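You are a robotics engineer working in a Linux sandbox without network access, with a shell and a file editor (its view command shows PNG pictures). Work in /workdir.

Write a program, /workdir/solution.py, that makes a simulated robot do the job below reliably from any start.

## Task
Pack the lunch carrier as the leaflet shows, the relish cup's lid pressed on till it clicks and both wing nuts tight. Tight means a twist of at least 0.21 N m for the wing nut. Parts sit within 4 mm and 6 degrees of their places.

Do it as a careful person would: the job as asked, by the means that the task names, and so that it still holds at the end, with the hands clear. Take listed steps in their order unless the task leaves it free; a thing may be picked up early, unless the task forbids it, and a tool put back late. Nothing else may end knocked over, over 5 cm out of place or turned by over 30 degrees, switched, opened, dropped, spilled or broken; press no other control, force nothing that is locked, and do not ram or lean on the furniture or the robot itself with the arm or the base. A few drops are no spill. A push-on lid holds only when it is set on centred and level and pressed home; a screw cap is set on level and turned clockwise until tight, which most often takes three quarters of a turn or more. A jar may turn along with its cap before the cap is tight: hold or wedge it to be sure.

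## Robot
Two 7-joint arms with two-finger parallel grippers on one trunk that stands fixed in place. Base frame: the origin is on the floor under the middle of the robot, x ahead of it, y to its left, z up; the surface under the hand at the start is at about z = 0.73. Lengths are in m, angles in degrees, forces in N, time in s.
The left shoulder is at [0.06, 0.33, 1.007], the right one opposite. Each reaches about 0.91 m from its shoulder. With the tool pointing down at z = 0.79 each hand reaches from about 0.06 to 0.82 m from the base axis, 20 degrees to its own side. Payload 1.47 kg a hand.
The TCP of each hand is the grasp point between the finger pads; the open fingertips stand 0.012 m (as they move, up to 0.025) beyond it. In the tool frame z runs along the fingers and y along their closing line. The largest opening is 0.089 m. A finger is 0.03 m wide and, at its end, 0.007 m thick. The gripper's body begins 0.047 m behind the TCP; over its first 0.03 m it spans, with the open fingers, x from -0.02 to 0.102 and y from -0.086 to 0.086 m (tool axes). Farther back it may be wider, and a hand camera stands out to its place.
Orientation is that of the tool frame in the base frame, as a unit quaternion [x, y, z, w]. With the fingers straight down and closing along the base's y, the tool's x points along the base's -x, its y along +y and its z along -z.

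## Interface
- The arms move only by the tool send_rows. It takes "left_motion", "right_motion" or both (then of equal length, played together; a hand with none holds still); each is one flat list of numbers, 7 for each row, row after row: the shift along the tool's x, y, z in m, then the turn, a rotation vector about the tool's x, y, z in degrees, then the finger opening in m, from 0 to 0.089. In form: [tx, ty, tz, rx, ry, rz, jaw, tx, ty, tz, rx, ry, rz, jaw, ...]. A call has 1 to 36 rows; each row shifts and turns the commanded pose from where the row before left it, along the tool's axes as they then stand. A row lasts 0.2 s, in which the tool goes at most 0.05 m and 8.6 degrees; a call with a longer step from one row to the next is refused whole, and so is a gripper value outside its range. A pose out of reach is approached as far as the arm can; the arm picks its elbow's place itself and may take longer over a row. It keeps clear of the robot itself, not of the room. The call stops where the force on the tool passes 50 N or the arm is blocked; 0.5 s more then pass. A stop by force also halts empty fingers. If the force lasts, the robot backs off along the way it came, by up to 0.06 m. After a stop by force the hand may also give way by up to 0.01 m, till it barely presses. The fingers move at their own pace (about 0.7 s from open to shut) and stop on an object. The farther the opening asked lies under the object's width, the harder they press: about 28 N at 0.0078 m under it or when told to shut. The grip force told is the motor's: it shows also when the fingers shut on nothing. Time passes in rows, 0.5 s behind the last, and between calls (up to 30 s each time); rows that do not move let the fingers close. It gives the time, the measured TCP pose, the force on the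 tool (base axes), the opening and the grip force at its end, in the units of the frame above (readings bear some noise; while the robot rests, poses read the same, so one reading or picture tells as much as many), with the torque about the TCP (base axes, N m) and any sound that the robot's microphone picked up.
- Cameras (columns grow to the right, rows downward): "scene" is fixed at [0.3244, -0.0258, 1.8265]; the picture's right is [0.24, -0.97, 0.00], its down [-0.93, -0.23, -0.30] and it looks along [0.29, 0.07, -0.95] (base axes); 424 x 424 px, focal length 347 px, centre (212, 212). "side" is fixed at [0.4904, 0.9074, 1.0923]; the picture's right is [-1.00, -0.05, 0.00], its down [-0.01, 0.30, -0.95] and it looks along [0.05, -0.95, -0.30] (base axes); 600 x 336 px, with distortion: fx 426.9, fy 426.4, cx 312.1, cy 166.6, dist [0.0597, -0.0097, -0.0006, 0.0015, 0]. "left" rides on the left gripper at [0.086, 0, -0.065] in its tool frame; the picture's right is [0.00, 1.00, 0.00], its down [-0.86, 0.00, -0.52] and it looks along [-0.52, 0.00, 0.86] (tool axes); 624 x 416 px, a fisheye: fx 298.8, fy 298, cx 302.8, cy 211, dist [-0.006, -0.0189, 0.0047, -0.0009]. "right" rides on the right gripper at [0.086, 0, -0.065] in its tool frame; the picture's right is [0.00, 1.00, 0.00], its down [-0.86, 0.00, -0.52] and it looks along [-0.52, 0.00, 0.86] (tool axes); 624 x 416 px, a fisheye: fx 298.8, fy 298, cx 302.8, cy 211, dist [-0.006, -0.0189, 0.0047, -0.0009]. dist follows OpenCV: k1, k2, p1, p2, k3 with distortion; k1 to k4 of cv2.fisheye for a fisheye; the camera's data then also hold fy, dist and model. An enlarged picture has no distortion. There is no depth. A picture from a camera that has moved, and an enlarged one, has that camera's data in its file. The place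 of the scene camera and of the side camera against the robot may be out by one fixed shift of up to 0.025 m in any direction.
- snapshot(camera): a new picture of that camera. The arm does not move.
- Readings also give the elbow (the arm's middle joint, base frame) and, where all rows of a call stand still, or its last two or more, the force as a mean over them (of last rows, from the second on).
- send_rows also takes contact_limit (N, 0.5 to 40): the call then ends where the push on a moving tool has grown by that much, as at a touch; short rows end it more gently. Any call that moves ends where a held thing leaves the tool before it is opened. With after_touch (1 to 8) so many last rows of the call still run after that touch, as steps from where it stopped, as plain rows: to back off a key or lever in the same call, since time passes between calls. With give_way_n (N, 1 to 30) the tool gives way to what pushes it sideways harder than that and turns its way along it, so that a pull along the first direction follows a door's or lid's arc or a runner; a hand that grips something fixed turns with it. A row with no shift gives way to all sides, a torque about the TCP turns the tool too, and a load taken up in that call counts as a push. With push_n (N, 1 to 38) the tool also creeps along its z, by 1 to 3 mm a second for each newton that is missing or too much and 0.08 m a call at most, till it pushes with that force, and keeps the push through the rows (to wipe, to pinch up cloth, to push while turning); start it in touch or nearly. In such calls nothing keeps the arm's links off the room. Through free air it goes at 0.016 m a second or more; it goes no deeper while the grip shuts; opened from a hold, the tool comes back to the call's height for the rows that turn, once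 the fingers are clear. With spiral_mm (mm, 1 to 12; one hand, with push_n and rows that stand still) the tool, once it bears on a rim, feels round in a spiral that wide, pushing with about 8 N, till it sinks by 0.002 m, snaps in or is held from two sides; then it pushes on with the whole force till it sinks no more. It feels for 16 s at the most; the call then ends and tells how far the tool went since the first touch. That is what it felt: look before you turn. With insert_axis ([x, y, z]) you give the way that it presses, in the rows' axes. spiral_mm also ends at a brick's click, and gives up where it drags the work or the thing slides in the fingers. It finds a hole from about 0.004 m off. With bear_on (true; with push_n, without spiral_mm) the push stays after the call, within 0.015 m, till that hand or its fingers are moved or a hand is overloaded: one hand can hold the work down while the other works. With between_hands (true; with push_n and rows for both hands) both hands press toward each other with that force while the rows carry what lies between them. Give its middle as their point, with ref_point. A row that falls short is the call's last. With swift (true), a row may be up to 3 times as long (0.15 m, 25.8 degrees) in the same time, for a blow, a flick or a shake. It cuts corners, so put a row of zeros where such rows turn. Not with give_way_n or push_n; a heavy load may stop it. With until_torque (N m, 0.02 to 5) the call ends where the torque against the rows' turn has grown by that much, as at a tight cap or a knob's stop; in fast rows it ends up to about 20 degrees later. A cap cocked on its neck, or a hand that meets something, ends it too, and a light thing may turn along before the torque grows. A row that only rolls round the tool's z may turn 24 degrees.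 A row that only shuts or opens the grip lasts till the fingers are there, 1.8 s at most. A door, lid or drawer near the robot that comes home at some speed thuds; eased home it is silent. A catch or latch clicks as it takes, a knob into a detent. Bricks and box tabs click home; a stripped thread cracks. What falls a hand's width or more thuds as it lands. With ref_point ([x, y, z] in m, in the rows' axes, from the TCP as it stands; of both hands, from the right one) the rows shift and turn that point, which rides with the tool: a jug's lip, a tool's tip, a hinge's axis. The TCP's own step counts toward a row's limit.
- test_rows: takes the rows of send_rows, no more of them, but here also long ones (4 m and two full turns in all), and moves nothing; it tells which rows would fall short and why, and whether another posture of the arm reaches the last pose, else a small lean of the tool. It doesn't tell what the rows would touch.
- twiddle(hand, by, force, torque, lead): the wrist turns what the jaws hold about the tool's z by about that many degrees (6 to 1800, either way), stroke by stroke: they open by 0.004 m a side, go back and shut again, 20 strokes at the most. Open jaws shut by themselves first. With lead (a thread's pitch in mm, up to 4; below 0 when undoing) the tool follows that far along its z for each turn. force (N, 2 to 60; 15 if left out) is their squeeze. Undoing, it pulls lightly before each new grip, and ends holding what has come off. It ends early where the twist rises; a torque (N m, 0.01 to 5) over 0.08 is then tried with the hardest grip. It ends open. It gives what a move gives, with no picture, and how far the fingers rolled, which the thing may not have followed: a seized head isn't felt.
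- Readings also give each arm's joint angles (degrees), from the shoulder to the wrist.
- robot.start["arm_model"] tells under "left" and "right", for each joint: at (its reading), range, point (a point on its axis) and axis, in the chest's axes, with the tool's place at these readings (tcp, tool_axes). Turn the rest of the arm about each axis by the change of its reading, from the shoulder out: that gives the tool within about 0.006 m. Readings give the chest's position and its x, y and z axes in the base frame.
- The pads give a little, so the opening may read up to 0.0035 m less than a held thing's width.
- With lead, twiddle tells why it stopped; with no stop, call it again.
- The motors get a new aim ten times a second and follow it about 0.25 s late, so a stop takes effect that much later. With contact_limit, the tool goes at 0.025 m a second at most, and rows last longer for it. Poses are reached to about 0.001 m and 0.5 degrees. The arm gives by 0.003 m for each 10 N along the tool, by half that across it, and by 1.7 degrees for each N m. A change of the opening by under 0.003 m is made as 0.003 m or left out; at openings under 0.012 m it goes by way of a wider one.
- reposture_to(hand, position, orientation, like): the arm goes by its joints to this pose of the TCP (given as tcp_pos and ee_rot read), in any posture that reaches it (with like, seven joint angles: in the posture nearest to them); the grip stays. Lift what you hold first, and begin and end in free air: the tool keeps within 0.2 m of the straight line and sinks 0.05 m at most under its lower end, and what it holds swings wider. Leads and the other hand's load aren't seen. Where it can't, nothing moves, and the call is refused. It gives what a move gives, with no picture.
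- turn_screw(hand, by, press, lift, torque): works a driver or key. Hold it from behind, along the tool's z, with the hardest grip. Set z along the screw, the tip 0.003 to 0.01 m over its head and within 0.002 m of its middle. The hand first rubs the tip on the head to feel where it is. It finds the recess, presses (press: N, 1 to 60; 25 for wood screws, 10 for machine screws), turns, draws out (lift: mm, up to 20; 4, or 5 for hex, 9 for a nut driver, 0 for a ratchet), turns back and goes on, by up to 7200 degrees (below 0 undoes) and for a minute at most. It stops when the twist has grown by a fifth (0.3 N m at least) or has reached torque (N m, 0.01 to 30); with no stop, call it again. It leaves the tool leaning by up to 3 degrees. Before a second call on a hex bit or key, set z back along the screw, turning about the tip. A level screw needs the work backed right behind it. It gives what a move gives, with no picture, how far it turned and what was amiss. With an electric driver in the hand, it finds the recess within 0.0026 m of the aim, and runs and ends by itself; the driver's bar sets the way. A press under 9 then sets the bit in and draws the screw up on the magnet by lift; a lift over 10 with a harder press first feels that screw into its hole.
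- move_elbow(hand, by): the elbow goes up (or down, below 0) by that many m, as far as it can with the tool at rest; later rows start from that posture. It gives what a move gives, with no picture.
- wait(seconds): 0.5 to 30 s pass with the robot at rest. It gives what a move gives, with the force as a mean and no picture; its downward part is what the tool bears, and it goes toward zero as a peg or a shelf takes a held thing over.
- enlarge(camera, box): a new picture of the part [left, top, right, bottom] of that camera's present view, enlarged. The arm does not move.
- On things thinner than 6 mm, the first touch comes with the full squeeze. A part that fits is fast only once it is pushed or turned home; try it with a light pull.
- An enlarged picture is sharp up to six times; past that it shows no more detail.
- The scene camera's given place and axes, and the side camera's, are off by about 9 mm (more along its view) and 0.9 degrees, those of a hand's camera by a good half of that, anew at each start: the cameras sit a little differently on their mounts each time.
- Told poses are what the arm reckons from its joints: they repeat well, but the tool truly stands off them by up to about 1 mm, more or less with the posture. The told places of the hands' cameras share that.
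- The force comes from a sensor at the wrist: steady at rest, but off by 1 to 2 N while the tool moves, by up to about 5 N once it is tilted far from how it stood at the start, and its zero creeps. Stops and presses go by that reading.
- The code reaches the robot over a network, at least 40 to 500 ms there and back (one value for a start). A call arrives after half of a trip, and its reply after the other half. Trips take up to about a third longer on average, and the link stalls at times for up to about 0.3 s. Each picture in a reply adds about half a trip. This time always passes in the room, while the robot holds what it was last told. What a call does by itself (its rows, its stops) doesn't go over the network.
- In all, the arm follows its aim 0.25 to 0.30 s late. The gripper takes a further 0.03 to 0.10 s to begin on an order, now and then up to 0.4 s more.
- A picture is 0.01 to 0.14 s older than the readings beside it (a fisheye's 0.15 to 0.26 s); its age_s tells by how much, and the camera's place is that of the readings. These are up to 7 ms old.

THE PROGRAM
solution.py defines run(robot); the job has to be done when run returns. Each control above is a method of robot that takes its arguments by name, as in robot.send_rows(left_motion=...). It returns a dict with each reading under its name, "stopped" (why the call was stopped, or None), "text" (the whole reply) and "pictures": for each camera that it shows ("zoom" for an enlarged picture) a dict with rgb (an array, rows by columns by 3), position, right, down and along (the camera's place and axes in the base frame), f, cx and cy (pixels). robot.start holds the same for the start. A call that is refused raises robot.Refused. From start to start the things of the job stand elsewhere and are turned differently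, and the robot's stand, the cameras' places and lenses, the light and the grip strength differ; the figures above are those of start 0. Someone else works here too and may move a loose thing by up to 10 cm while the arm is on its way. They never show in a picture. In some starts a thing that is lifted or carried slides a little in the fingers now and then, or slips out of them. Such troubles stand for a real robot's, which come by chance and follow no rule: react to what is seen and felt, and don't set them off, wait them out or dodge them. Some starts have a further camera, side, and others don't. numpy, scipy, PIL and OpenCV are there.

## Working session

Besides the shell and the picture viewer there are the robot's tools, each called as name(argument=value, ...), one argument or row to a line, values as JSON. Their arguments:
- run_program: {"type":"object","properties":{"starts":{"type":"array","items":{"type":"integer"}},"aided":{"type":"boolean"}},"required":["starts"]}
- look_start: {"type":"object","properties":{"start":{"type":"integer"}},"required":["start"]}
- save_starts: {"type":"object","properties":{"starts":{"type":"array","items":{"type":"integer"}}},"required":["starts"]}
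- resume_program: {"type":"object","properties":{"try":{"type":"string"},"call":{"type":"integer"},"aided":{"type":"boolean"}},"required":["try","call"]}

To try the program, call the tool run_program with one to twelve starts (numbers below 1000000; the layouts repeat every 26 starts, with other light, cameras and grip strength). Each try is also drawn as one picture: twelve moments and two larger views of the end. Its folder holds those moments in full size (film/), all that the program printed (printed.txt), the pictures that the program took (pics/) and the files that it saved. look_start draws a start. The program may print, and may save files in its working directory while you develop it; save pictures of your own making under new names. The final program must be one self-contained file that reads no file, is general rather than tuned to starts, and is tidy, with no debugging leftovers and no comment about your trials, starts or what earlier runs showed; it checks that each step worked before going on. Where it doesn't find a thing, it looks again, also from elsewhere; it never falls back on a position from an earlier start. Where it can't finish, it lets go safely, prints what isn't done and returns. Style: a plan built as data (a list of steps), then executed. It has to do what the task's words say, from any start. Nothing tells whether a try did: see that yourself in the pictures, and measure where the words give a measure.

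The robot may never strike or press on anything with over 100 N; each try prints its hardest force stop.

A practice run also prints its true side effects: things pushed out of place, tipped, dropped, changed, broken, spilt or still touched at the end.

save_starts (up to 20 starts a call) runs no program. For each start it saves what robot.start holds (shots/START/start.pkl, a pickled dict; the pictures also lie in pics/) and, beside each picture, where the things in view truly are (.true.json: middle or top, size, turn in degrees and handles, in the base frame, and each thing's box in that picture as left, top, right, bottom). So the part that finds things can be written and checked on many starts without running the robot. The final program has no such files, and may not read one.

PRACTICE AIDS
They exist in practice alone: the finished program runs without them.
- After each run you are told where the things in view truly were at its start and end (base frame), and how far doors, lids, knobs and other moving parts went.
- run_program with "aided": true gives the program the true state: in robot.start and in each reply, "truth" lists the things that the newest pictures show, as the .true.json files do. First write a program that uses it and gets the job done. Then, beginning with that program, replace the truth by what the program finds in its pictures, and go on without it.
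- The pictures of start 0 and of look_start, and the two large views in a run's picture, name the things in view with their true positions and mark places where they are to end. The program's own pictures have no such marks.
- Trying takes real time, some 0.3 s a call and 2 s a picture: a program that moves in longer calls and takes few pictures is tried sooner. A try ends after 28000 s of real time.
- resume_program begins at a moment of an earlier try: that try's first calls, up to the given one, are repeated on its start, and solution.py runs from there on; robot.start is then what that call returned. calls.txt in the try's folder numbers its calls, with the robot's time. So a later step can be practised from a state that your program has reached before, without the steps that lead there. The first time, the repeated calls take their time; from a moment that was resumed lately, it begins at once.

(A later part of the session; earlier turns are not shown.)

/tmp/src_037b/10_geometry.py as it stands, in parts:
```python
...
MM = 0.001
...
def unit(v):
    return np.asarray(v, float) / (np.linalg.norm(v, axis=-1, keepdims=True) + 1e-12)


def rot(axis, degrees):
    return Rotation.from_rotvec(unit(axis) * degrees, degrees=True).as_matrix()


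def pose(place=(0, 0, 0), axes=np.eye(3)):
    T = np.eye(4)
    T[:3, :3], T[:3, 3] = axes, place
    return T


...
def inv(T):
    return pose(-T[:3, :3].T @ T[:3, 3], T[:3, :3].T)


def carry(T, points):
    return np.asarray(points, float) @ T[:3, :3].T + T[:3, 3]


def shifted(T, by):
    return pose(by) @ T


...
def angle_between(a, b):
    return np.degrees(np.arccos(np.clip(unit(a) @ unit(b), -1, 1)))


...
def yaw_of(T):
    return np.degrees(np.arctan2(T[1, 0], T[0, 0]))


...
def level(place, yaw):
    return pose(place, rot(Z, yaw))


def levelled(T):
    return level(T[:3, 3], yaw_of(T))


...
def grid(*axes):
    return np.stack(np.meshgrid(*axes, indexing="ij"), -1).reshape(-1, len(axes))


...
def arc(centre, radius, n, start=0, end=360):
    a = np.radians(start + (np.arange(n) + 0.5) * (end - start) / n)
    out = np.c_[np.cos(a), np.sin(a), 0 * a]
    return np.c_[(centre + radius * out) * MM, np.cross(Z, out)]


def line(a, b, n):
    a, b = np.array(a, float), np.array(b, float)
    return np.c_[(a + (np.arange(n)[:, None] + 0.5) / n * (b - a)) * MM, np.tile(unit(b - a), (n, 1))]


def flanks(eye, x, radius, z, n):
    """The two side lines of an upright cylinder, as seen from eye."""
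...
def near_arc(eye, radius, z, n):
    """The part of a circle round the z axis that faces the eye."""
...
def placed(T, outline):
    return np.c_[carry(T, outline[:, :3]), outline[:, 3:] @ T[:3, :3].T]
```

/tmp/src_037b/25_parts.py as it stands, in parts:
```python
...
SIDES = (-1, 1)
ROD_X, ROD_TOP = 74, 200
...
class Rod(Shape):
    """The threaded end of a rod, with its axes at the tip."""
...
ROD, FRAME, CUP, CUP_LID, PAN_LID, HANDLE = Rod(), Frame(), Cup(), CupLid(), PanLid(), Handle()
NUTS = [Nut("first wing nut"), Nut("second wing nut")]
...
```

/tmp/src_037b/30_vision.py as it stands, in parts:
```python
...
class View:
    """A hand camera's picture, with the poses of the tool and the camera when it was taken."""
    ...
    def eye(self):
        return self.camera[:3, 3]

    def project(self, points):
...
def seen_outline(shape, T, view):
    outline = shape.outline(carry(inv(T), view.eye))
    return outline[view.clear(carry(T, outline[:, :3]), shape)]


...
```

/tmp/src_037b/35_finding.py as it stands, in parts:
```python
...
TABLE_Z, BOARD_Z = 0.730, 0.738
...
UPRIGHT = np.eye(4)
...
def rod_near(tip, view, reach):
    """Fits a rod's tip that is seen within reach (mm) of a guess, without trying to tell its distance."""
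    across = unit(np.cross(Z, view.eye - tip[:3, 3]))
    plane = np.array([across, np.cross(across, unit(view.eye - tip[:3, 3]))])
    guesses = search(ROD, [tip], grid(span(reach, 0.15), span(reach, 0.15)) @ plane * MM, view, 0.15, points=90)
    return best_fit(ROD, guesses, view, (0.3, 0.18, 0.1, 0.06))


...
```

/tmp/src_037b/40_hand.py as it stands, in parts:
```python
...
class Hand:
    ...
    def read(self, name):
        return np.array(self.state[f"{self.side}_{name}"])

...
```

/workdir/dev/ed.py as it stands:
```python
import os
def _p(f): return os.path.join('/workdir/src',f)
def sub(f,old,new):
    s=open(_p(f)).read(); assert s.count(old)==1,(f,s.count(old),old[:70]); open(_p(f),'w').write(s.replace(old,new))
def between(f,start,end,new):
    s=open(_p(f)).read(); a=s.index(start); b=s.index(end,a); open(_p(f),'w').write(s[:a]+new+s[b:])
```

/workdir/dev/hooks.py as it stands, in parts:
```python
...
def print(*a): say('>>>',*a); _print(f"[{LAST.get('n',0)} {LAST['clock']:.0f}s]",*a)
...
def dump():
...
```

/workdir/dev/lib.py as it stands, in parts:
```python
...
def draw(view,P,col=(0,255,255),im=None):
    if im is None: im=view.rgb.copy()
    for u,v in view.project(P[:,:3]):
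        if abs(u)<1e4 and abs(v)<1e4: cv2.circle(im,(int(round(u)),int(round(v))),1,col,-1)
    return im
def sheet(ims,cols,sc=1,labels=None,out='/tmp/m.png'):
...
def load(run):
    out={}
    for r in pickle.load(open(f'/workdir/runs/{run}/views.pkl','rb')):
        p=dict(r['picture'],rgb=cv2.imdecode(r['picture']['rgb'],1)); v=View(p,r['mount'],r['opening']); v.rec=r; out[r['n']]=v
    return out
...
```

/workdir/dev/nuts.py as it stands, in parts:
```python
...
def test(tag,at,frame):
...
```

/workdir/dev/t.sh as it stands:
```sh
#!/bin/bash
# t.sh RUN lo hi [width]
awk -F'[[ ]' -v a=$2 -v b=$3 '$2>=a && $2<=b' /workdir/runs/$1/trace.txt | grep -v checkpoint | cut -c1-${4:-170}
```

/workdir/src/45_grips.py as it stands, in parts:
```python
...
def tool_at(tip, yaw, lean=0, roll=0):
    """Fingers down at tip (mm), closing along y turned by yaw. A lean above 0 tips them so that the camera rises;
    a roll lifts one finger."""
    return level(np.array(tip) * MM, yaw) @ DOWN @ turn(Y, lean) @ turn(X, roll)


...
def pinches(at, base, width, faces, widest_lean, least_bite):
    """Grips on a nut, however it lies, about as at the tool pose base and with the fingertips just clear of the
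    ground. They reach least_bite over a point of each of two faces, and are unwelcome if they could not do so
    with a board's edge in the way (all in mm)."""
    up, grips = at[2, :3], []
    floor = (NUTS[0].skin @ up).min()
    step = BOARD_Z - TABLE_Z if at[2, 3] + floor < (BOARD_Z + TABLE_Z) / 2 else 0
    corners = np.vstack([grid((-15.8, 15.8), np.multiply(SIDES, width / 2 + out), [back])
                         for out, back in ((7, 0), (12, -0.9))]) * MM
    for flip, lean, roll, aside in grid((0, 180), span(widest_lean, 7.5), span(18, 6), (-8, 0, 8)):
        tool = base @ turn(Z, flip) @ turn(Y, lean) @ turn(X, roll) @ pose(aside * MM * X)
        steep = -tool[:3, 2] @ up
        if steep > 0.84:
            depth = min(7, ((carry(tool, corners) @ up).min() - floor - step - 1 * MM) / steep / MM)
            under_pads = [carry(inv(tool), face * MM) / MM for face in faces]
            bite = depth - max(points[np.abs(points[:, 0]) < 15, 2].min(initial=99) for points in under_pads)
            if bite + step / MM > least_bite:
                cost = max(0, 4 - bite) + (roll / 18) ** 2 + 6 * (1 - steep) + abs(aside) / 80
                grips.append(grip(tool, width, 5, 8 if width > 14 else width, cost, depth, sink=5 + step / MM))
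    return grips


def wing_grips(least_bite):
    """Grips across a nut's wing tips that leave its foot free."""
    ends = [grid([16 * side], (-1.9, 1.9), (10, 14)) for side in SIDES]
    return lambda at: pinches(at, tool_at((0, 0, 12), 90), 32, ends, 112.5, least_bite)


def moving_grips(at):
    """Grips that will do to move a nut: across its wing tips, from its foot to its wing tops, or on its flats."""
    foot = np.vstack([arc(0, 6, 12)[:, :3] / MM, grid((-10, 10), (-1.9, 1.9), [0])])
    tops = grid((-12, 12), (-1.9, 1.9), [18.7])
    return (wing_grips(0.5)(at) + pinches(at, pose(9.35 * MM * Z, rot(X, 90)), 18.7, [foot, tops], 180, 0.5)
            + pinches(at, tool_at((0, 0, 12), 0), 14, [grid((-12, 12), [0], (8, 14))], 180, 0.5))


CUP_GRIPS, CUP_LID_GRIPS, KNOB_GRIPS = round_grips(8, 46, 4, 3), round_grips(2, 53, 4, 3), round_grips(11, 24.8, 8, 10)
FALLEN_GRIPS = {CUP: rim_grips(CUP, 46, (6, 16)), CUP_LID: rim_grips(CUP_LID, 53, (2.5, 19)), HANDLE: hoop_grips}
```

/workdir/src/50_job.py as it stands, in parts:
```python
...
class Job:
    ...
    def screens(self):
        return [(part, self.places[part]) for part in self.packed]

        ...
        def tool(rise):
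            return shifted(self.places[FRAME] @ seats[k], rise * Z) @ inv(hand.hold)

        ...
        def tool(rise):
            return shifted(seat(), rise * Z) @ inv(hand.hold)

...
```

```bash
cd /workdir && for r in runs/0[2-3]*; do if [ -f $r/printed.txt ]; then n=$(grep -c 'Could not' $r/printed.txt); echo "$r ($n) $(tail -1 $r/printed.txt | cut -c1-90)"; grep 'Could not' $r/printed.txt | head -4 | sed 's/stopped in row.*hand)://; s/; the commanded.*//' | cut -c1-150 | sed 's/^/      /'; fi; done | tail -150
```

```text
runs/020_start6 (0) [578 1022s] TROUBLE the first wing nut is no longer where it was
runs/021_start6 (0) [512 948s] TROUBLE the first wing nut is no longer where it was
runs/022_start6 (0) [533 955s] [([661.0, -107.0, 830.0], 142.0, 0)] [([633.0, -281.0, 745.0], -43.0, 90), ([60
runs/023_start6 (0) [527 950s] [([658.0, -12.0, 830.0], -146.0, 0)] [([648.0, -224.0, 745.0], -40.0, 90), ([59
runs/024_start6 (0) [441 699s] TROUBLE the fingers met something on their way round the first wing nut
runs/025_start6 (0) [432 666s] TROUBLE a rod is not where it was
runs/026_start6 (0) [408 619s] TROUBLE there is no free way to take the first wing nut
runs/027_start6 (0) [888 1382s] TROUBLE the first wing nut is no longer where it was
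runs/028_start6 (6) [1399 2086s] Not done: spin the second wing nut down; tighten the first wing nut; tighten 
      [656 1047s] Could not set the second wing nut on the other rod: a rod is not where it was.
      [1046 1627s] Could not spin the second wing nut down: the second wing nut does not come down on the handle.
      [1322 1956s] Could not spin the second wing nut down: the second wing nut does not come down on the handle.
      [1348 1998s] Could not spin the second wing nut down: the second wing nut is no longer where it was.
runs/028_start7 (6) [346 547s] Not done: thread the green pan on the rods; thread the red pan on the rods; set
      [157 252s] Could not thread the green pan on the rods: the green pan is no longer where it was.
      [195 309s] Could not look over the table and find the frame: the carrier is nowhere to be seen.
      [232 366s] Could not look over the table and find the frame: the carrier is nowhere to be seen.
      [269 423s] Could not look over the table and find the frame: the carrier is nowhere to be seen.
runs/029_start100 (2) [1049 1634s] The carrier is packed and both wing nuts are tight.
      [404 590s] Could not set the first wing nut on a rod: the first wing nut is not in the fingers as it was.
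      [448 668s] Could not set the first wing nut on a rod: the right hand finds no place to look from.
runs/029_start101 (5) [1286 2092s] The carrier is packed and both wing nuts are tight.
      [644 979s] Could not set the second wing nut on the other rod: a rod is not where it was.
      [706 1114s] Could not set the second wing nut on the other rod: a rod is not where it was.
      [766 1246s] Could not set the second wing nut on the other rod: a rod is not where it was.
      [826 1376s] Could not set the second wing nut on the other rod: a rod is not where it was.
runs/029_start102 (6) [753 1220s] Not done: thread the handle on the rods; set the first wing nut on a rod; spin
      [142 222s] Could not thread the green pan on the rods: the green pan is not in the fingers as it was.
      [432 661s] Could not thread the handle on the rods: the right arm was stopped:  the held thing left the tool
      [513 798s] Could not thread the handle on the rods: the handle is nowhere to be seen.
      [592 935s] Could not thread the handle on the rods: the handle is nowhere to be seen.
runs/029_start103 (3) [1002 1761s] The carrier is packed and both wing nuts are tight.
      [423 716s] Could not set the first wing nut on a rod: the first wing nut is not in the fingers as it was.
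      [875 1528s] Could not tighten the first wing nut: the first wing nut is no longer where it was.
      [900 1573s] Could not tighten the first wing nut: the first wing nut is no longer where it was.
runs/029_start104 (2) [1022 1878s] The carrier is packed and both wing nuts are tight.
      [403 709s] Could not set the first wing nut on a rod: the first wing nut is not in the fingers as it was.
      [455 820s] Could not set the first wing nut on a rod: a rod is not where it was.
runs/029_start105 (13) [901 1626s] Not done: set the first wing nut on a rod; spin the first wing nut down; set t
      [166 274s] Could not thread the yellow pan on the rods: the yellow pan does not go down to its seat.
      [222 387s] Could not thread the yellow pan on the rods: the yellow pan does not go over the rods.
      [392 672s] Could not set the relish cup in the red pan: the left arm was stopped:  the held thing left the tool
      [422 736s] Could not set the relish cup in the red pan: the left arm was stopped:  the held thing left the tool
runs/030_start106 (0) [1102 1986s] The carrier is packed and both wing nuts are tight.
runs/030_start107 (1) [1081 2145s] The carrier is packed and both wing nuts are tight.
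      [662 1306s] Could not set the second wing nut on the other rod: the right arm was stopped:  the held thing left the tool
runs/030_start108 (0) [1037 1711s] The carrier is packed and both wing nuts are tight.
runs/030_start109 (5) [1354 2100s] The carrier is packed and both wing nuts are tight.
      [104 169s] Could not thread the blue pan on the rods: the blue pan does not go down to its seat.
      [315 493s] Could not thread the red pan on the rods: the red pan does not go over the rods.
      [393 594s] Could not thread the red pan on the rods: the red pan does not go down to its seat.
      [593 890s] Could not set the pan lid on the red pan: the left arm was stopped:  the held thing left the tool
runs/030_start110 (3) [1275 1912s] The carrier is packed and both wing nuts are tight.
      [145 239s] Could not thread the yellow pan on the rods: the yellow pan does not go over the rods.
      [187 297s] Could not thread the yellow pan on the rods: the left arm was stopped:  the held thing left the tool
      [315 497s] Could not set the relish cup in the red pan: the relish cup is no longer where it was.
runs/030_start111 (12) [779 1515s] Not done: set the lid on the relish cup; press the relish cup's lid home; set 
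      [44 92s] Could not thread the blue pan on the rods: the right arm was stopped:  the held thing left the tool
      [87 173s] Could not thread the blue pan on the rods: the right arm was stopped:  the held thing left the tool
      [198 373s] Could not thread the blue pan on the rods: the blue pan does not go down to its seat.
      [201 378s] Could not thread the blue pan on the rods: the blue pan is not in the fingers as it was.
runs/030_start112 (0) [1011 1579s] The carrier is packed and both wing nuts are tight.
runs/030_start113 (1) [1051 1960s] The carrier is packed and both wing nuts are tight.
      [346 645s] Could not set the pan lid on the red pan: the pan lid is no longer where it was.
runs/030_start114 (3) [1106 1959s] The carrier is packed and both wing nuts are tight.
      [854 1515s] Could not tighten the first wing nut: the first wing nut is no longer where it was.
      [889 1572s] Could not look over the table and find the frame: the carrier is nowhere to be seen.
      [922 1630s] Could not tighten the first wing nut: the first wing nut is no longer where it was.
runs/030_start115 (1) [996 1752s] The carrier is packed and both wing nuts are tight.
      [105 196s] Could not thread the yellow pan on the rods: the yellow pan does not go over the rods.
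runs/030_start116 (0) [1021 1556s] The carrier is packed and both wing nuts are tight.
runs/030_start117 (1) [947 1573s] The carrier is packed and both wing nuts are tight.
      [272 435s] Could not set the lid on the relish cup: the relish cup lid is no longer where it was.
runs/031_start108 (0) 
runs/032_start111 (3) [807 1548s] Could not set the lid on the relish cup: the relish cup is no longer where it 
      [686 1315s] Could not set the lid on the relish cup: the relish cup lid does not go down to its seat.
      [760 1428s] Could not press the relish cup's lid home: the relish cup lid does not sit as it should.
      [807 1548s] Could not set the lid on the relish cup: the relish cup is no longer where it was.
runs/033_start111 (8) [750 1415s] Not done: centre the relish cup in the red pan; set the pan lid on the red pan
      [605 1123s] Could not centre the relish cup in the red pan: the right hand finds no place to look from.
      [626 1162s] Could not centre the relish cup in the red pan: the right hand finds no place to look from.
      [644 1197s] Could not centre the relish cup in the red pan: the right hand finds no place to look from.
      [661 1231s] Could not centre the relish cup in the red pan: the right hand finds no place to look from.
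runs/034_start116 (9) [1028 1478s] Not done: set the second wing nut on the other rod; spin the second wing nut 
      [757 1138s] Could not spin the first wing nut down: the carrier is nowhere to be seen.
      [790 1179s] Could not look over the table and find the frame: the carrier is nowhere to be seen.
      [823 1220s] Could not look over the table and find the frame: the carrier is nowhere to be seen.
      [856 1261s] Could not look over the table and find the frame: the carrier is nowhere to be seen.
runs/035_start118 (1) [1047 1757s] The carrier is packed and both wing nuts are tight.
      [226 382s] Could not set the relish cup in the red pan: the relish cup is no longer where it was.
runs/035_start119 (0) [985 1876s] The carrier is packed and both wing nuts are tight.
runs/036_start108 (0) [1099 1872s] The carrier is packed and both wing nuts are tight.
runs/037_start120 (0) [972 1600s] The carrier is packed and both wing nuts are tight.
runs/037_start121 (0) [950 1878s] The carrier is packed and both wing nuts are tight.
runs/037_start122 (0) [1027 1530s] The carrier is packed and both wing nuts are tight.
runs/037_start123 (8) [660 1011s] Not done: set the first wing nut on a rod; spin the first wing nut down; set t
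      [414 623s] Could not set the first wing nut on a rod: there is no free way to take the first wing nut.
      [444 671s] Could not set the first wing nut on a rod: there is no free way to take the first wing nut.
      [487 733s] Could not set the first wing nut on a rod: the first wing nut is not in the fingers as it was.
      [519 785s] Could not set the first wing nut on a rod: there is no free way to take the first wing nut.
runs/037_start124 (2) [1086 1781s] The carrier is packed and both wing nuts are tight.
      [658 1074s] Could not set the second wing nut on the other rod: a rod is not where it was.
      [669 1090s] Could not set the second wing nut on the other rod: a rod is not where it was.
runs/037_start125 (0) [1022 1757s] The carrier is packed and both wing nuts are tight.
runs/037_start126 (0) [974 1602s] The carrier is packed and both wing nuts are tight.
runs/037_start127 (1) [1106 1990s] The carrier is packed and both wing nuts are tight.
      [271 466s] Could not set the lid on the relish cup: the relish cup lid is not in the fingers as it was.
runs/037_start128 (8) [699 1340s] Not done: thread the yellow pan on the rods; thread the green pan on the rods;
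      [132 243s] Could not thread the yellow pan on the rods: the yellow pan is nowhere to be seen.
      [209 391s] Could not thread the yellow pan on the rods: the yellow pan is nowhere to be seen.
      [286 537s] Could not thread the yellow pan on the rods: the yellow pan is nowhere to be seen.
      [364 685s] Could not thread the yellow pan on the rods: the yellow pan is nowhere to be seen.
runs/037_start129 (8) [725 1132s] Not done: set the first wing nut on a rod; spin the first wing nut down; set t
      [489 767s] Could not set the first wing nut on a rod: the first wing nut is not in the fingers as it was.
      [520 810s] Could not set the first wing nut on a rod: there is no free way to take the first wing nut.
      [554 872s] Could not set the first wing nut on a rod: there is no free way to take the first wing nut.
      [583 909s] Could not set the first wing nut on a rod: there is no free way to take the first wing nut.
runs/037_start130 (11) [1118 1811s] Not done: set the second wing nut on the other rod; spin the second wing nut 
      [273 454s] Could not set the lid on the relish cup: the left arm was stopped:  the held thing left the tool
      [401 651s] Could not set the pan lid on the red pan: the left arm was stopped:  the held thing left the tool
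      [801 1285s] Could not set the second wing nut on the other rod: the second wing nut does not sit as it should.
      [847 1372s] Could not set the second wing nut on the other rod: the left hand met something beside the rod.
runs/037_start131 (0) [949 1761s] The carrier is packed and both wing nuts are tight.
```

```bash
cd /workdir && dev/t.sh 037_start124 630 760 170 | grep -v survey | head -50; ls runs/037_start124 | grep '^v06[5-7]'; cat > /tmp/n3.py <<'E'
import sys; sys.argv=sys.argv[:1]
exec(open('/workdir/dev/nuts.py').read())
rng=np.random.default_rng(1)
for k in range(40):
    kind=k%4
    rest=[NUTS[0].fallen[0][rng.choice([0,2])],NUTS[0].fallen[0][rng.choice([0,2])],UPRIGHT,NUTS[0].fallen[0][rng.choice([0,2])]][kind]
    x,z=[(rng.uniform(.77,.79),.738),(rng.uniform(.81,.86),.73),(rng.uniform(.81,.86),.73),(rng.uniform(.42,.78),.73)][kind]
    y=rng.uniform(-.45,-.15) if kind<3 else rng.choice([-.14,.14])
    test(str(kind),level((x,y,z),rng.uniform(0,360))@rest,level((.55,0,.73),rng.uniform(0,180)))
E
python /tmp/n3.py | sort | cut -c1-150
```

```text
[632 1018s] follow pan lid [594.4 -30.7 888.7] y-60.2 t1.7 q0.59 frame [593.8 -30.2 730. ] y89.9 t0.0
[633 1018s] follow handle [594.1 -29.6 884.8] y91.7 t1.1 q0.69 frame [594.3 -30.7 730. ] y91.4 t0.0
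[633 1018s] #### set the second wing nut on the other rod
[633 1018s] == second wing nut right grip [-4.3  0.3 33.5] y90.0 t154.6 at [ 762.8 -414.9  736.6] y90.2 t0.4
[638 1033s] sight second wing nut [ 760.6 -414.7  737.4] y90.1 t0.4 q0.83
[638 1033s] == second wing nut right grip [-4.3  0.3 33.6] y90.0 t154.6 at [ 760.6 -414.7  737.4] y90.1 t0.4
[642 1038s] sight second wing nut [ 760.7 -414.6  738. ] y89.9 t0.3 q0.86
[644 1042s] feel True tool [ 759.1 -419.4  772.6] y179.8 t154.9 F [-0.4 -1.1  0.3]
[645 1044s] feel False tool [ 759.4 -419.5  771. ] y179.9 t155.0 F [-0.5 -1.2  1.2]
[646 1046s] closed r [ 759.4 -419.5  771. ] y179.9 t155.0 lag [0. 0. 0.] F [-0.5 -1.2  0.7] M [0.1  0.   0.03] jaw 33.1 23.3
[650 1049s] hold vs plan [ 0.1 -1.3  0.8  0.4  0.  -0.3] q0.89 jaw 33.1 23.8
[654 1070s] feel True load [563.1  27.8 961.8] y16.2 t0.1 F [-0.2 -0.9  0.2]
[655 1072s] feel True load [562.7  27.6 951.1] y16.2 t0.1 F [-0.3 -1.1 -0.1]
[658 1074s] >>> Could not set the second wing nut on the other rod: a rod is not where it was.
[658 1074s] #### set the second wing nut on the other rod
[659 1077s] feel True load [562.5  27.6 991.1] y16.3 t0.1 F [-0.3 -0.8  0. ]
[662 1080s] hold vs plan [ 0.1 -1.2  0.8  0.7  0.  -0.5] q0.82 jaw 33.1 23.7
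[665 1086s] feel True load [562.3  59.  961. ] y16.7 t0.2 F [-0.2 -1.1  0.3]
[666 1087s] feel True load [562.4  58.8 950.4] y16.6 t0.2 F [-0.1 -1.   0.2]
[669 1090s] >>> Could not set the second wing nut on the other rod: a rod is not where it was.
[669 1090s] #### look over the table and find the frame
[670 1093s] feel True load [563.   59.2 990.8] y16.7 t0.3 F [-0.3 -1.3 -0.1]
[675 1110s] hold vs plan [ 0.2 -1.3  0.8  0.5 -0.2 -0.3] q0.89 jaw 33.1 23.3
[677 1116s] feel False load [ 759.  -415.4  738.4] y89.8 t0.4 F [-0.5 -1.1  0. ]
[679 1118s] put down at [ 760.7 -414.6  738. ] y89.9 t0.3
[704 1151s] follow pan lid [594.3 -30.5 888.6] y-58.7 t1.4 q0.00 frame [593.6 -30.  730. ] y91.4 t0.0
[705 1151s] follow handle [594.1 -29.5 885. ] y91.7 t1.2 q0.71 frame [594.3 -30.6 730. ] y91.4 t0.0
[705 1151s] #### set the second wing nut on the other rod
[710 1164s] seek second wing nut z738 q0.75 [ 761.2 -415.4  736.9] y90.8 t0.6
[710 1164s] == second wing nut right grip [ 0.  12.7 28.7] y-90.0 t165.0 at [ 761.2 -415.4  736.9] y90.8 t0.6
[714 1172s] sight second wing nut [ 759.8 -415.2  737.1] y90.6 t0.8 q0.79
[714 1172s] == second wing nut right grip [ 0.  12.8 28.8] y-90.0 t165.0 at [ 759.8 -415.2  737.1] y90.6 t0.8
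[718 1177s] sight second wing nut [ 759.3 -415.5  737.5] y90.6 t1.0 q0.78
[720 1181s] feel True tool [ 744.8 -414.7  767.6] y0.5 t164.4 F [-0.7 -1.2  0.3]
[721 1183s] feel False tool [ 744.8 -414.8  766. ] y0.5 t164.4 F [-0.7 -1.   0.7]
[722 1184s] closed r [ 745.  -415.   766.7] y0.6 t164.4 lag [ 0.4  0.2 -0.6] F [-1. -1.  2.] M [ 0.09 -0.03  0.02] jaw 32.0 22.1
[726 1188s] hold vs plan [ 0.  -1.1 -0.3 -0.1 -0.3 -0.1] q0.86 jaw 32.0 21.9
[729 1199s] feel True load [562.8  13.4 975.8] y61.4 t0.2 F [-0.5 -1.4 -0.1]
[730 1200s] feel True load [563.2  13.4 964.7] y61.4 t0.2 F [-0.8 -1.3 -0.1]
[733 1202s] rod [590.6  43.3 930.8] was [592.4  43.3 930. ] elev 69 q0.84
[734 1207s] feel True load [592.4  74.1 960. ] y61.4 t0.2 F [-0.7 -1.4 -0.3]
[735 1208s] feel True load [592.5  73.6 950.7] y61.4 t0.2 F [-0.7 -1.3  0.1]
[737 1209s] rod [590.5  43.6 930.8] was [592.4  43.3 930. ] elev 70 q0.75
[737 1209s] frame [593.  -30.4 730.2] y92.0 t0.0 miss 0.11
[740 1212s] hold vs plan [ 0.  -1.1 -0.4 -0.  -0.4 -0.1] q0.86 jaw 32.0 21.6
[742 1216s] lined [-0.1  0.2  0.1] asked [0. 0. 0.]
[743 1218s] feel False load [590.5  43.9 928.9] y61.8 t0.2 F [-1.  -1.4  0.3]
[746 1220s] hold vs plan [-0.  -1.2 -0.3 -0.1 -0.2  0. ] q0.82 jaw 32.0 22.0
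[749 1225s] lined [-0.2 -0.1  0.5] asked [0. 0. 0.]
[750 1228s] feel False load [590.4  43.7 925.5] y62.0 t0.2 F [-1.2 -1.9  0.2]
v0650.jpg
v0658.jpg
v0662.jpg
v0669.jpg
v0675.jpg
0 [ 767.75 -209.68  745.  ] y147.31 t90.0 roll -17 low 738.2 | direct right bite 2.3 lean 5 cost 2.2 0.9s
0 [ 767.96 -316.11  745.  ] y29.54 t90.0 roll 17 low 738.2 | direct right bite 2.3 lean 5 cost 2.3 1.5s
0 [ 776.12 -420.64  745.  ] y129.69 t90.0 roll -17 low 738.2 | MOVE right open 29 lean 11 cost 0.2 sink 5 tool [ 779.06 -413.3   767.53] y129.69 t168.
0 [ 778.38 -283.75  745.  ] y70.67 t90.0 roll -17 low 738.2 | direct right bite 1.6 lean 7 cost 3.5 0.3s
0 [ 781.25 -436.35  745.  ] y175.84 t90.0 roll -17 low 738.2 | direct right bite 2.3 lean 5 cost 2.2 1.6s
0 [ 783.33 -342.69  745.  ] y137.34 t90.0 roll -17 low 738.2 | direct right bite 2.3 lean 5 cost 2.2 0.6s
0 [ 788.08 -307.61  745.  ] y-58.51 t90.0 roll -17 low 738.2 | direct right bite 2.3 lean 1 cost 2.8 0.9s
0 [ 791.4  -361.77  745.  ] y-78.21 t90.0 roll -17 low 738.2 | direct right bite 2.3 lean 1 cost 2.8 0.5s
0 [ 794.34 -331.22  745.  ] y-147.78 t90.0 roll 17 low 738.2 | MOVE right open 29 lean 21 cost 0.5 sink 5 tool [ 783.15 -330.43  769.19] y-147.78 t158
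0 [ 795.72 -437.29  745.  ] y-129.12 t90.0 roll -17 low 738.2 | MOVE right open 29 lean 18 cost 0.5 sink 5 tool [ 787.33 -429.05  768.76] y-129.12 t16
1 [ 816.23 -418.17  737.  ] y135.45 t90.0 roll -17 low 730.2 | MOVE right open 29 lean 17 cost 7.2 sink 13 tool [ 822.15 -410.88  767.26] y135.45 t163
1 [ 822.   -267.55  737.  ] y-138.10 t90.0 roll -17 low 730.2 | MOVE right open 29 lean 11 cost 5.2 sink 13 tool [ 815.91 -256.26  767.53] y-138.10 t1
1 [ 827.34 -263.52  737.  ] y-149.41 t90.0 roll -17 low 730.2 | MOVE right open 29 lean 17 cost 7.2 sink 13 tool [ 821.82 -255.92  767.26] y-149.41 t1
1 [ 829.61 -379.36  737.  ] y-34.20 t90.0 roll -17 low 730.2 | MOVE right open 29 lean 20 cost 5.1 sink 13 tool [ 814.87 -380.64  767.69] y145.80 t159
1 [ 830.31 -262.25  737.  ] y-141.66 t90.0 roll 17 low 730.2 | MOVE right open 29 lean 20 cost 5.1 sink 13 tool [ 815.5  -262.04  767.71] y-141.66 t15
1 [ 834.17 -368.14  737.  ] y163.26 t90.0 roll -17 low 730.2 | MOVE right open 29 lean 25 cost 11.2 sink 13 tool [ 832.08 -354.23  769.49] y163.26 t15
1 [ 834.99 -257.24  737.  ] y12.20 t90.0 roll 17 low 730.2 | MOVE right open 29 lean 17 cost 7.2 sink 13 tool [ 836.1  -266.57  767.28] y12.20 t163.0 
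1 [ 841.6  -286.68  737.  ] y53.66 t90.0 roll -17 low 730.2 | MOVE right open 29 lean 21 cost 6.8 sink 13 tool [ 839.1  -299.77  769.16] y-126.34 t158
1 [ 844.08 -401.6   737.  ] y-64.93 t90.0 roll 17 low 730.2 | MOVE right open 29 lean 15 cost 8.2 sink 13 tool [ 830.79 -410.86  768.98] y115.07 t164.
1 [ 860.78 -375.23  737.  ] y-83.33 t90.0 roll -17 low 730.2 | MOVE right open 29 lean 18 cost 11.2 sink 13 tool [ 840.52 -370.66  768.78] y-83.33 t16
2 [ 817.72 -406.8   730.  ] y-101.75 t0.0 roll 0 low 730.1 | direct right bite 3.3 lean 15 cost 1.0 0.3s
2 [ 819.57 -193.43  730.  ] y-49.94 t0.0 roll 0 low 730.1 | direct right bite 2.5 lean 23 cost 2.1 0.3s
2 [ 824.02 -155.78  730.  ] y-13.80 t0.0 roll 0 low 730.1 | direct right bite -2.6 lean 31 cost 7.6 0.3s
2 [ 828.76 -242.6   730.  ] y64.29 t0.0 roll 0 low 730.1 | direct right bite 2.5 lean 22 cost 2.1 0.3s
2 [ 829.28 -425.44  730.  ] y77.92 t0.0 roll 0 low 730.1 | direct right bite 2.5 lean 22 cost 2.1 0.3s
2 [ 844.64 -442.83  730.  ] y23.60 t0.0 roll 0 low 730.1 | direct right bite -2.6 lean 31 cost 7.6 0.3s
2 [ 846.68 -332.25  730.  ] y83.48 t0.0 roll 0 low 730.1 | direct right bite 2.5 lean 22 cost 2.1 0.3s
2 [ 851.98 -340.5   730.  ] y161.42 t0.0 roll 0 low 730.1 | MOVE right open 24 lean 23 cost 3.1 sink 13 tool [ 842.37 -334.03  768.98] y161.42 t156.8 
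2 [ 852.45 -208.19  730.  ] y-133.09 t0.0 roll 0 low 730.1 | direct right bite -2.6 lean 31 cost 7.6 0.3s
2 [ 859.19 -340.25  730.  ] y21.03 t0.0 roll 0 low 730.1 | MOVE right open 24 lean 23 cost 1.4 sink 13 tool [ 849.23 -344.08  767.75] y-158.97 t157.5 
3 [ 456.58 -138.37  737.  ] y80.10 t90.0 roll -17 low 730.2 | direct left bite -5.7 lean 5 cost 10.3 3.2s
3 [ 612.44 -146.78  737.  ] y-135.54 t90.0 roll 17 low 730.2 | direct right bite -5.7 lean 5 cost 10.3 1.0s
3 [ 615.83 -130.84  737.  ] y-15.37 t90.0 roll -17 low 730.2 | direct right bite -5.7 lean 5 cost 10.3 1.4s
3 [ 629.29 -130.65  737.  ] y-10.19 t90.0 roll -17 low 730.2 | direct right bite -5.7 lean 5 cost 10.3 1.6s
3 [ 700.52 -141.02  737.  ] y96.19 t90.0 roll -17 low 730.2 | direct right bite -5.7 lean 5 cost 10.3 1.3s
3 [ 711.49 -141.89  737.  ] y101.48 t90.0 roll 17 low 730.2 | direct right bite -5.7 lean 5 cost 10.3 1.4s
3 [434.18 138.39 737.  ] y99.77 t90.0 roll 17 low 730.2 | direct right bite -5.7 lean 5 cost 10.3 2.7s
3 [437.02 147.92 737.  ] y33.48 t90.0 roll 17 low 730.2 | direct right bite -5.7 lean 5 cost 10.3 2.1s
3 [601.95 132.47 737.  ] y142.40 t90.0 roll -17 low 730.2 | direct left bite -5.7 lean 5 cost 10.3 1.8s
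3 [657.32 138.53 737.  ] y-98.89 t90.0 roll -17 low 730.2 | direct left bite -5.7 lean 5 cost 10.3 1.2s
```

```bash
cd /workdir && cat > /tmp/e3.py <<'E'
exec(open('/workdir/dev/ed.py').read())
G='45_grips.py'
sub(G,'''    """Grips on a nut, however it lies, about as at the tool pose base and with the fingertips just clear of the
    ground. They reach least_bite over a point of each of two faces, and are unwelcome if they could not do so
    with a board's edge in the way (all in mm)."""''','''    """Grips on a nut, however it lies, about as at the tool pose base. With the fingertips just clear of the boards,
    beside which it may lie, the pads reach least_bite over a point of each of the faces (all in mm)."""''')
sub(G,'if bite + step / MM > least_bite:','if bite > least_bite:')
between(G,'    return (wing_grips(0.5)(at)','CUP_GRIPS, CUP_LID','''    flats, least_bite = grid((-12, 12), [0], (8, 14)), 1 - (BOARD_Z - TABLE_Z) / MM
    return (wing_grips(least_bite)(at) + pinches(at, tool_at((0, 0, 12), 0), 14, [flats], 180, least_bite)
            + pinches(at, pose(9.35 * MM * Z, rot(X, 90)), 18.7, [foot, tops], 180, least_bite))


''')
E
python /tmp/e3.py; python /tmp/n3.py | sort | cut -c1-120 | sed -n '21,40p'; python dev/nuts.py 037_start1{23,29}; python dev/mont.py 3 0.8 runs/037_start124/v0658.jpg runs/037_start124/v0669.jpg runs/037_start124/v0733.jpg
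```

```text
2 [ 817.72 -406.8   730.  ] y-101.75 t0.0 roll 0 low 730.1 | direct right bite 3.3 lean 15 cost 1.0 0.2s
2 [ 819.57 -193.43  730.  ] y-49.94 t0.0 roll 0 low 730.1 | direct right bite 2.5 lean 23 cost 2.1 0.2s
2 [ 824.02 -155.78  730.  ] y-13.80 t0.0 roll 0 low 730.1 | MOVE right open 24 lean 23 cost 1.4 sink 13 tool [ 813.66 -1
2 [ 828.76 -242.6   730.  ] y64.29 t0.0 roll 0 low 730.1 | direct right bite 2.5 lean 22 cost 2.1 0.2s
2 [ 829.28 -425.44  730.  ] y77.92 t0.0 roll 0 low 730.1 | direct right bite 2.5 lean 22 cost 2.1 0.1s
2 [ 844.64 -442.83  730.  ] y23.60 t0.0 roll 0 low 730.1 | MOVE right open 24 lean 23 cost 1.4 sink 13 tool [ 834.87 -44
2 [ 846.68 -332.25  730.  ] y83.48 t0.0 roll 0 low 730.1 | direct right bite 2.5 lean 22 cost 2.1 0.1s
2 [ 851.98 -340.5   730.  ] y161.42 t0.0 roll 0 low 730.1 | MOVE right open 24 lean 23 cost 3.1 sink 13 tool [ 842.37 -3
2 [ 852.45 -208.19  730.  ] y-133.09 t0.0 roll 0 low 730.1 | MOVE right open 24 lean 23 cost 3.1 sink 13 tool [ 842.58 -
2 [ 859.19 -340.25  730.  ] y21.03 t0.0 roll 0 low 730.1 | MOVE right open 24 lean 23 cost 1.4 sink 13 tool [ 849.23 -34
3 [ 456.58 -138.37  737.  ] y80.10 t90.0 roll -17 low 730.2 | MOVE left open 29 lean 5 cost 1.8 sink 13 tool [ 465.33 -1
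3 [ 612.44 -146.78  737.  ] y-135.54 t90.0 roll 17 low 730.2 | MOVE right open 29 lean 2 cost 1.7 sink 13 tool [ 600.86 
3 [ 615.83 -130.84  737.  ] y-15.37 t90.0 roll -17 low 730.2 | MOVE right open 29 lean 2 cost 1.6 sink 13 tool [ 606.55 
3 [ 629.29 -130.65  737.  ] y-10.19 t90.0 roll -17 low 730.2 | MOVE right open 29 lean 2 cost 1.6 sink 13 tool [ 620.7  
3 [ 700.52 -141.02  737.  ] y96.19 t90.0 roll -17 low 730.2 | MOVE right open 29 lean 2 cost 1.6 sink 13 tool [ 710.57 -
3 [ 711.49 -141.89  737.  ] y101.48 t90.0 roll 17 low 730.2 | MOVE right open 29 lean 2 cost 1.7 sink 13 tool [ 719.25 -
3 [434.18 138.39 737.  ] y99.77 t90.0 roll 17 low 730.2 | MOVE right open 29 lean 5 cost 1.8 sink 13 tool [442.94 142.64
3 [437.02 147.92 737.  ] y33.48 t90.0 roll 17 low 730.2 | MOVE right open 29 lean 5 cost 1.8 sink 13 tool [444.44 141.62
3 [601.95 132.47 737.  ] y142.40 t90.0 roll -17 low 730.2 | MOVE left open 29 lean 5 cost 1.8 sink 13 tool [609.8  138.2
3 [657.32 138.53 737.  ] y-98.89 t90.0 roll -17 low 730.2 | MOVE left open 29 lean 2 cost 1.6 sink 13 tool [649.18 146.9
start123 414 [ 804.78 -381.55  737.69] y-140.21 t82.3 roll 21 low 731.1 | MOVE right open 29 lean 16 cost 4.0 sink 13 tool [ 792.99 -379.75  768.51] y-145.45 t164.1 0.5s
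start123 519 [ 811.97 -380.43  737.98] y-141.89 t86.8 roll 20 low 731.3 | MOVE right open 29 lean 18 cost 4.6 sink 13 tool [ 799.41 -380.35  769.32] y-144.06 t161.8 0.5s
start129 477 [ 793.59 -263.32  745.09] y-108.43 t90.0 roll -17 low 738.3 | direct right bite 2.2 lean 5 cost 2.3 0.2s
start129 554 [ 804.03 -271.84  734.85] y-5.68 t24.3 roll -24 low 730.6 | MOVE right open 24 lean 24 cost 1.0 sink 13 tool [ 800.09 -265.02  770.73] y175.30 t155.6 0.7s
start129 617 [ 803.68 -271.44  734.77] y174.21 t24.1 roll 24 low 730.6 | MOVE right open 24 lean 25 cost 1.0 sink 13 tool [ 799.6  -264.59  770.7 ] y175.18 t155.4 0.7s
```

View /tmp/m.png

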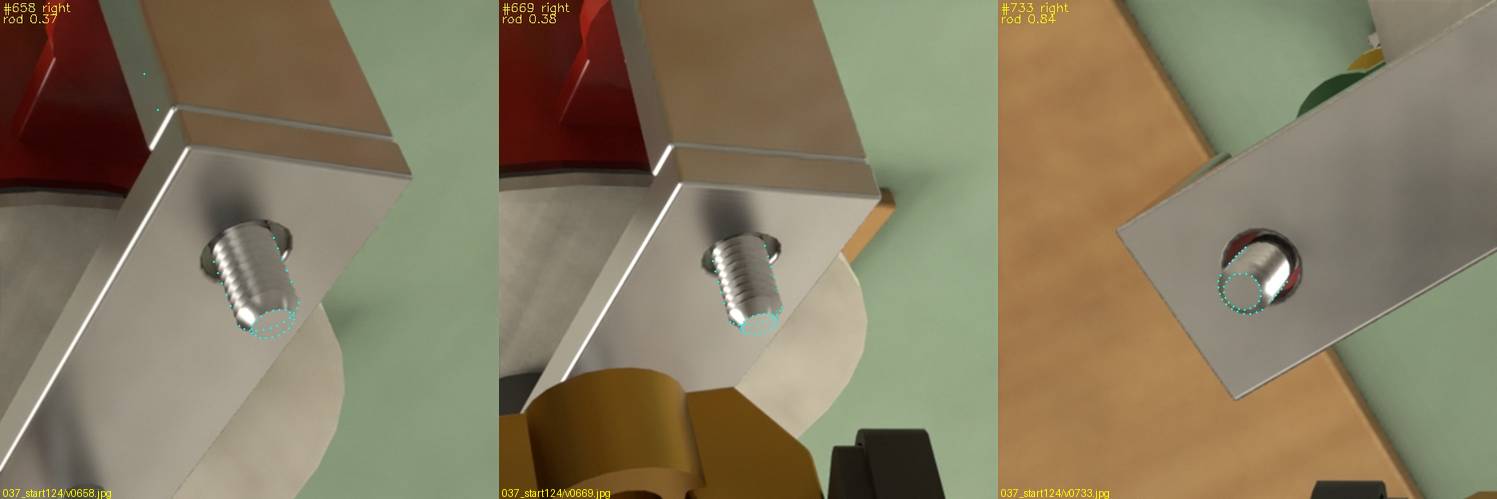

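```bash
cd /workdir && cat > /tmp/rq.py <<'E'
exec(open('/workdir/dev/lib.py').read())
rows=[]
for run in sorted(glob.glob('runs/03[0-7]_*')):
    try: R=pickle.load(open(run+'/views.pkl','rb'))
    except Exception: continue
    for r in R:
        if 'rod' in r['fits'] and r['hold'] is not None:
            q,T,px=r['fits']['rod']; eye=np.array(r['picture']['position'])
            d=eye-T[:3,3]; el=90-angle_between(d,Z)
            rows.append((run[5:],r['n'],el,q,np.linalg.norm(d),r['opening']))
pickle.dump(rows,open('/tmp/rq.pkl','wb'))
nut=[r for r in rows if 0.029<r[5]<0.035]
for lo in range(-40,90,10):
    q=sorted(r[3] for r in nut if lo<=r[2]<lo+10); print(lo,len(q),np.round(q,2))
print([(r[0],r[1],round(r[2]),round(r[3],2)) for r in nut if r[3]<.5])
E
python /tmp/rq.py
```

```text
-40 1 [0.77]
-30 26 [0.44 0.47 0.49 0.51 0.55 0.59 0.6  0.61 0.62 0.62 0.63 0.64 0.65 0.65 0.66 0.67 0.67 0.68 0.69 0.69 0.7  0.72 0.73 0.76 0.77 0.79]
-20 34 [0.41 0.53 0.55 0.59 0.59 0.62 0.62 0.62 0.64 0.64 0.64 0.66 0.66 0.66 0.66 0.66 0.67 0.67 0.68 0.68 0.69 0.69 0.7  0.7  0.71 0.72 0.73 0.73 0.76 0.76 0.77 0.8  0.8  0.82]
-10 3 [0.7  0.71 0.72]
0 0 []
10 0 []
20 0 []
30 3 [0.16 0.37 0.38]
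40 6 [0.45 0.46 0.47 0.51 0.52 0.54]
50 16 [0.45 0.45 0.47 0.5  0.5  0.5  0.52 0.55 0.57 0.58 0.59 0.61 0.61 0.65 0.67 0.89]
60 7 [0.6  0.73 0.75 0.76 0.84 0.84 0.86]
70 1 [0.73]
80 0 []
[('030_start106', 431, -22, np.float64(0.49)), ('030_start106', 680, 55, np.float64(0.5)), ('030_start114', 648, 53, np.float64(0.47)), ('035_start118', 496, 45, np.float64(0.46)), ('035_start118', 501, 51, np.float64(0.45)), ('036_start108', 563, 53, np.float64(0.45)), ('036_start108', 568, 47, np.float64(0.45)), ('037_start120', 639, 55, np.float64(0.5)), ('037_start121', 453, 49, np.float64(0.47)), ('037_start124', 463, 57, np.float64(0.5)), ('037_start124', 658, 36, np.float64(0.37)), ('037_start124', 669, 30, np.float64(0.38)), ('037_start125', 502, -23, np.float64(0.44)), ('037_start126', 682, -19, np.float64(0.41)), ('037_start127', 720, -21, np.float64(0.47)), ('037_start130', 1006, 34, np.float64(0.16))]
```

```bash
cd /workdir && cat > /tmp/rq2.py <<'E'
exec(open('/workdir/dev/lib.py').read())
rows=pickle.load(open('/tmp/rq.pkl','rb'))
rows=[r for r in rows if 0.029<r[5]<0.035 and r[2]>20]
old=Rod.edges
def new(self,eye):
    front = np.degrees(np.arctan2(eye[1], eye[0]))
    if angle_between(eye, Z) < 65:
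        grazed = np.degrees(np.arccos(max(-1, -0.57 * eye[2] / np.hypot(*eye[:2]))))
        rims = [arc((0, 0, -1.8), 3.03, max(1,int((grazed-95)/13)), front + s * 95, front + s * grazed) for s in SIDES]
        cone = [line(rot(Z, front + s * grazed) @ (3.03, 0, -1.8), rot(Z, front + s * grazed) @ (2, 0, 0), 4) for s in SIDES if grazed<170]
        return np.vstack([arc((0, 0, 0), 2, 20), *rims, *cone, flanks(eye, 0, 3.03, (-13, -3), 7), flanks(eye, 0, 3, (-40, -17), 4), near_arc(eye, 3, -13.8, 6)])
    return old(self,eye)
cache={}; ims=[]
for run,n,el,q,d,o in sorted(rows,key=lambda r:r[2]):
    if run not in cache: cache[run]=load(run)
    v=cache[run][n]; T=v.rec['fits']['rod'][1]
    hs=[r.rec['fits']['handle'][1] for k,r in sorted(cache[run].items()) if k<n and 'handle' in r.rec['fits'] and r.rec['fits']['handle'][0]>.5 and r.rec['fits']['handle'][1][2,3]>.85]
    H=level((*T[:2,3],0),yaw_of(hs[-1]) if hs else 0)
    if hs:
        s=np.sign(carry(inv(hs[-1]),T[:3,3])[0]); H=H@pose((-s*ROD_X*MM,0,T[2,3]-.045))
        v.screens=[(HANDLE,H)]
    if v.rec['hold'] is not None: v.screens.append((NUTS[0],v.tool@v.rec['hold']))
    g=shifted(levelled(T),np.array([1,-1,0])*MM); out=[]
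    for f in (old,new):
        Rod.edges=f; out.append(rod_near(g,v,5))
    print(run,n,f"el{el:.0f} q{q:.2f} old {out[0][0]:.2f} new {out[1][0]:.2f} shift {np.linalg.norm(np.cross(out[0][1][:3,3]-out[1][1][:3,3],unit(v.eye-T[:3,3])))*1000:.2f}")
    if len(ims)<10:
        im=draw(v,placed(out[1][1],seen_outline(ROD,out[1][1],v))); c=v.project(T[:3,3]).astype(int); ims.append(np.pad(im,((110,110),(110,110),(0,0)))[c[1]:c[1]+220,c[0]:c[0]+220])
sheet(ims,5,1.3)
E
python /tmp/rq2.py
```

```text
bash: 11506 Killed                     python /tmp/rq2.py
```

View /tmp/m.png

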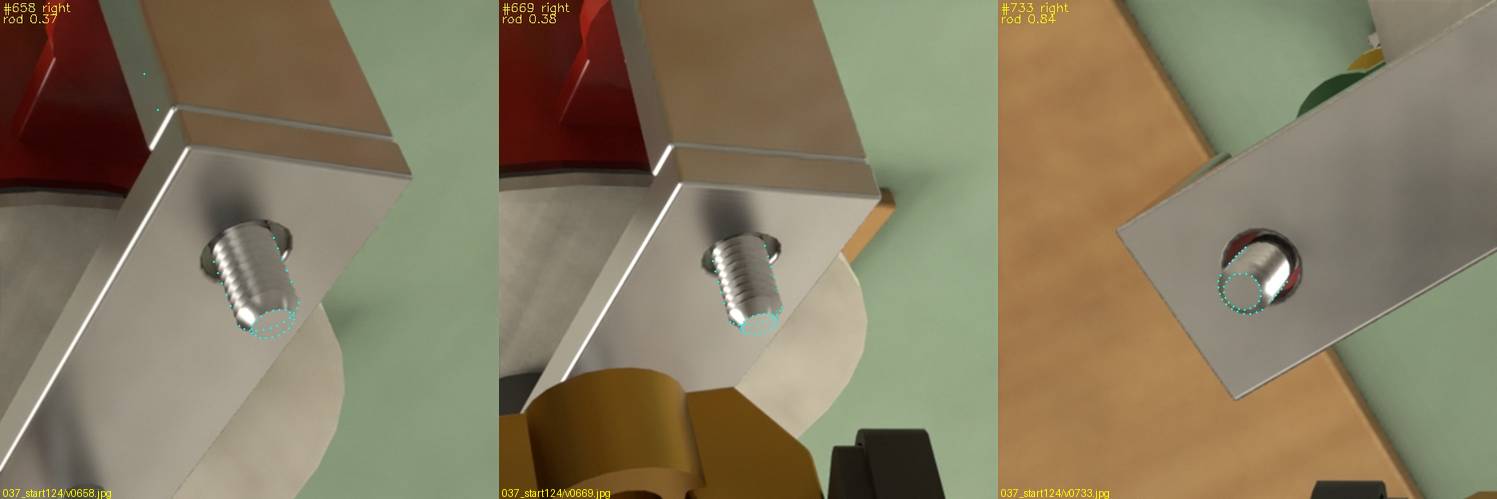

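```bash
cd /workdir && python - <<'E'
s=open('/tmp/rq2.py').read()
s=s.replace("""    if run not in cache: cache[run]=load(run)
    v=cache[run][n];""","""    R=pickle.load(open(f'runs/{run}/views.pkl','rb')); r=[r for r in R if r['n']==n][0]
    v=View(dict(r['picture'],rgb=cv2.imdecode(r['picture']['rgb'],1)),r['mount'],r['opening']); v.rec=r
    pass;""").replace("[r.rec['fits']['handle'][1] for k,r in sorted(cache[run].items()) if k<n and 'handle' in r.rec['fits'] and r.rec['fits']['handle'][0]>.5 and r.rec['fits']['handle'][1][2,3]>.85]","[r['fits']['handle'][1] for r in R if r['n']<n and 'handle' in r['fits'] and r['fits']['handle'][0]>.5 and r['fits']['handle'][1][2,3]>.85]")
open('/tmp/rq2.py','w').write(s)
E
python /tmp/rq2.py
```

```text
037_start124 669 el30 q0.38 old 0.37 new 0.43 shift 0.01
037_start130 1006 el34 q0.16 old 0.22 new 0.28 shift 6.14
037_start124 658 el36 q0.37 old 0.39 new 0.43 shift 0.02
035_start118 496 el45 q0.46 old 0.45 new 0.49 shift 0.01
037_start121 655 el46 q0.54 old 0.55 new 0.57 shift 0.01
036_start108 568 el47 q0.45 old 0.45 new 0.48 shift 0.01
030_start108 692 el48 q0.51 old 0.51 new 0.53 shift 0.01
037_start121 457 el49 q0.52 old 0.52 new 0.56 shift 0.15
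037_start121 453 el49 q0.47 old 0.47 new 0.49 shift 0.03
035_start118 501 el51 q0.45 old 0.45 new 0.47 shift 0.02
030_start114 648 el53 q0.47 old 0.44 new 0.47 shift 0.11
036_start108 563 el53 q0.45 old 0.43 new 0.48 shift 0.12
030_start115 655 el53 q0.65 old 0.65 new 0.67 shift 0.03
030_start108 696 el54 q0.55 old 0.57 new 0.57 shift 0.08
037_start120 644 el54 q0.58 old 0.58 new 0.61 shift 0.03
037_start131 625 el55 q0.59 old 0.57 new 0.61 shift 0.02
030_start106 680 el55 q0.50 old 0.51 new 0.54 shift 0.20
030_start117 450 el55 q0.52 old 0.50 new 0.54 shift 0.10
037_start120 639 el55 q0.50 old 0.51 new 0.51 shift 0.12
030_start117 455 el56 q0.61 old 0.61 new 0.66 shift 0.07
037_start124 459 el57 q0.57 old 0.56 new 0.60 shift 0.04
037_start124 463 el57 q0.50 old 0.48 new 0.54 shift 0.15
030_start116 649 el57 q0.67 old 0.67 new 0.68 shift 0.11
037_start121 659 el58 q0.89 old 0.89 new 0.87 shift 0.01
030_start116 644 el59 q0.61 old 0.61 new 0.66 shift 0.01
037_start131 620 el60 q0.73 old 0.73 new 0.74 shift 0.00
030_start115 651 el60 q0.86 old 0.86 new 0.87 shift 0.02
030_start106 676 el61 q0.60 old 0.62 new 0.64 shift 0.01
030_start110 782 el65 q0.76 old 0.75 new 0.76 shift 0.01
030_start114 652 el67 q0.84 old 0.84 new 0.84 shift 0.00
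037_start124 733 el69 q0.84 old 0.84 new 0.84 shift 0.00
037_start124 737 el70 q0.75 old 0.74 new 0.74 shift 0.00
030_start110 778 el76 q0.73 old 0.72 new 0.73 shift 0.01
```

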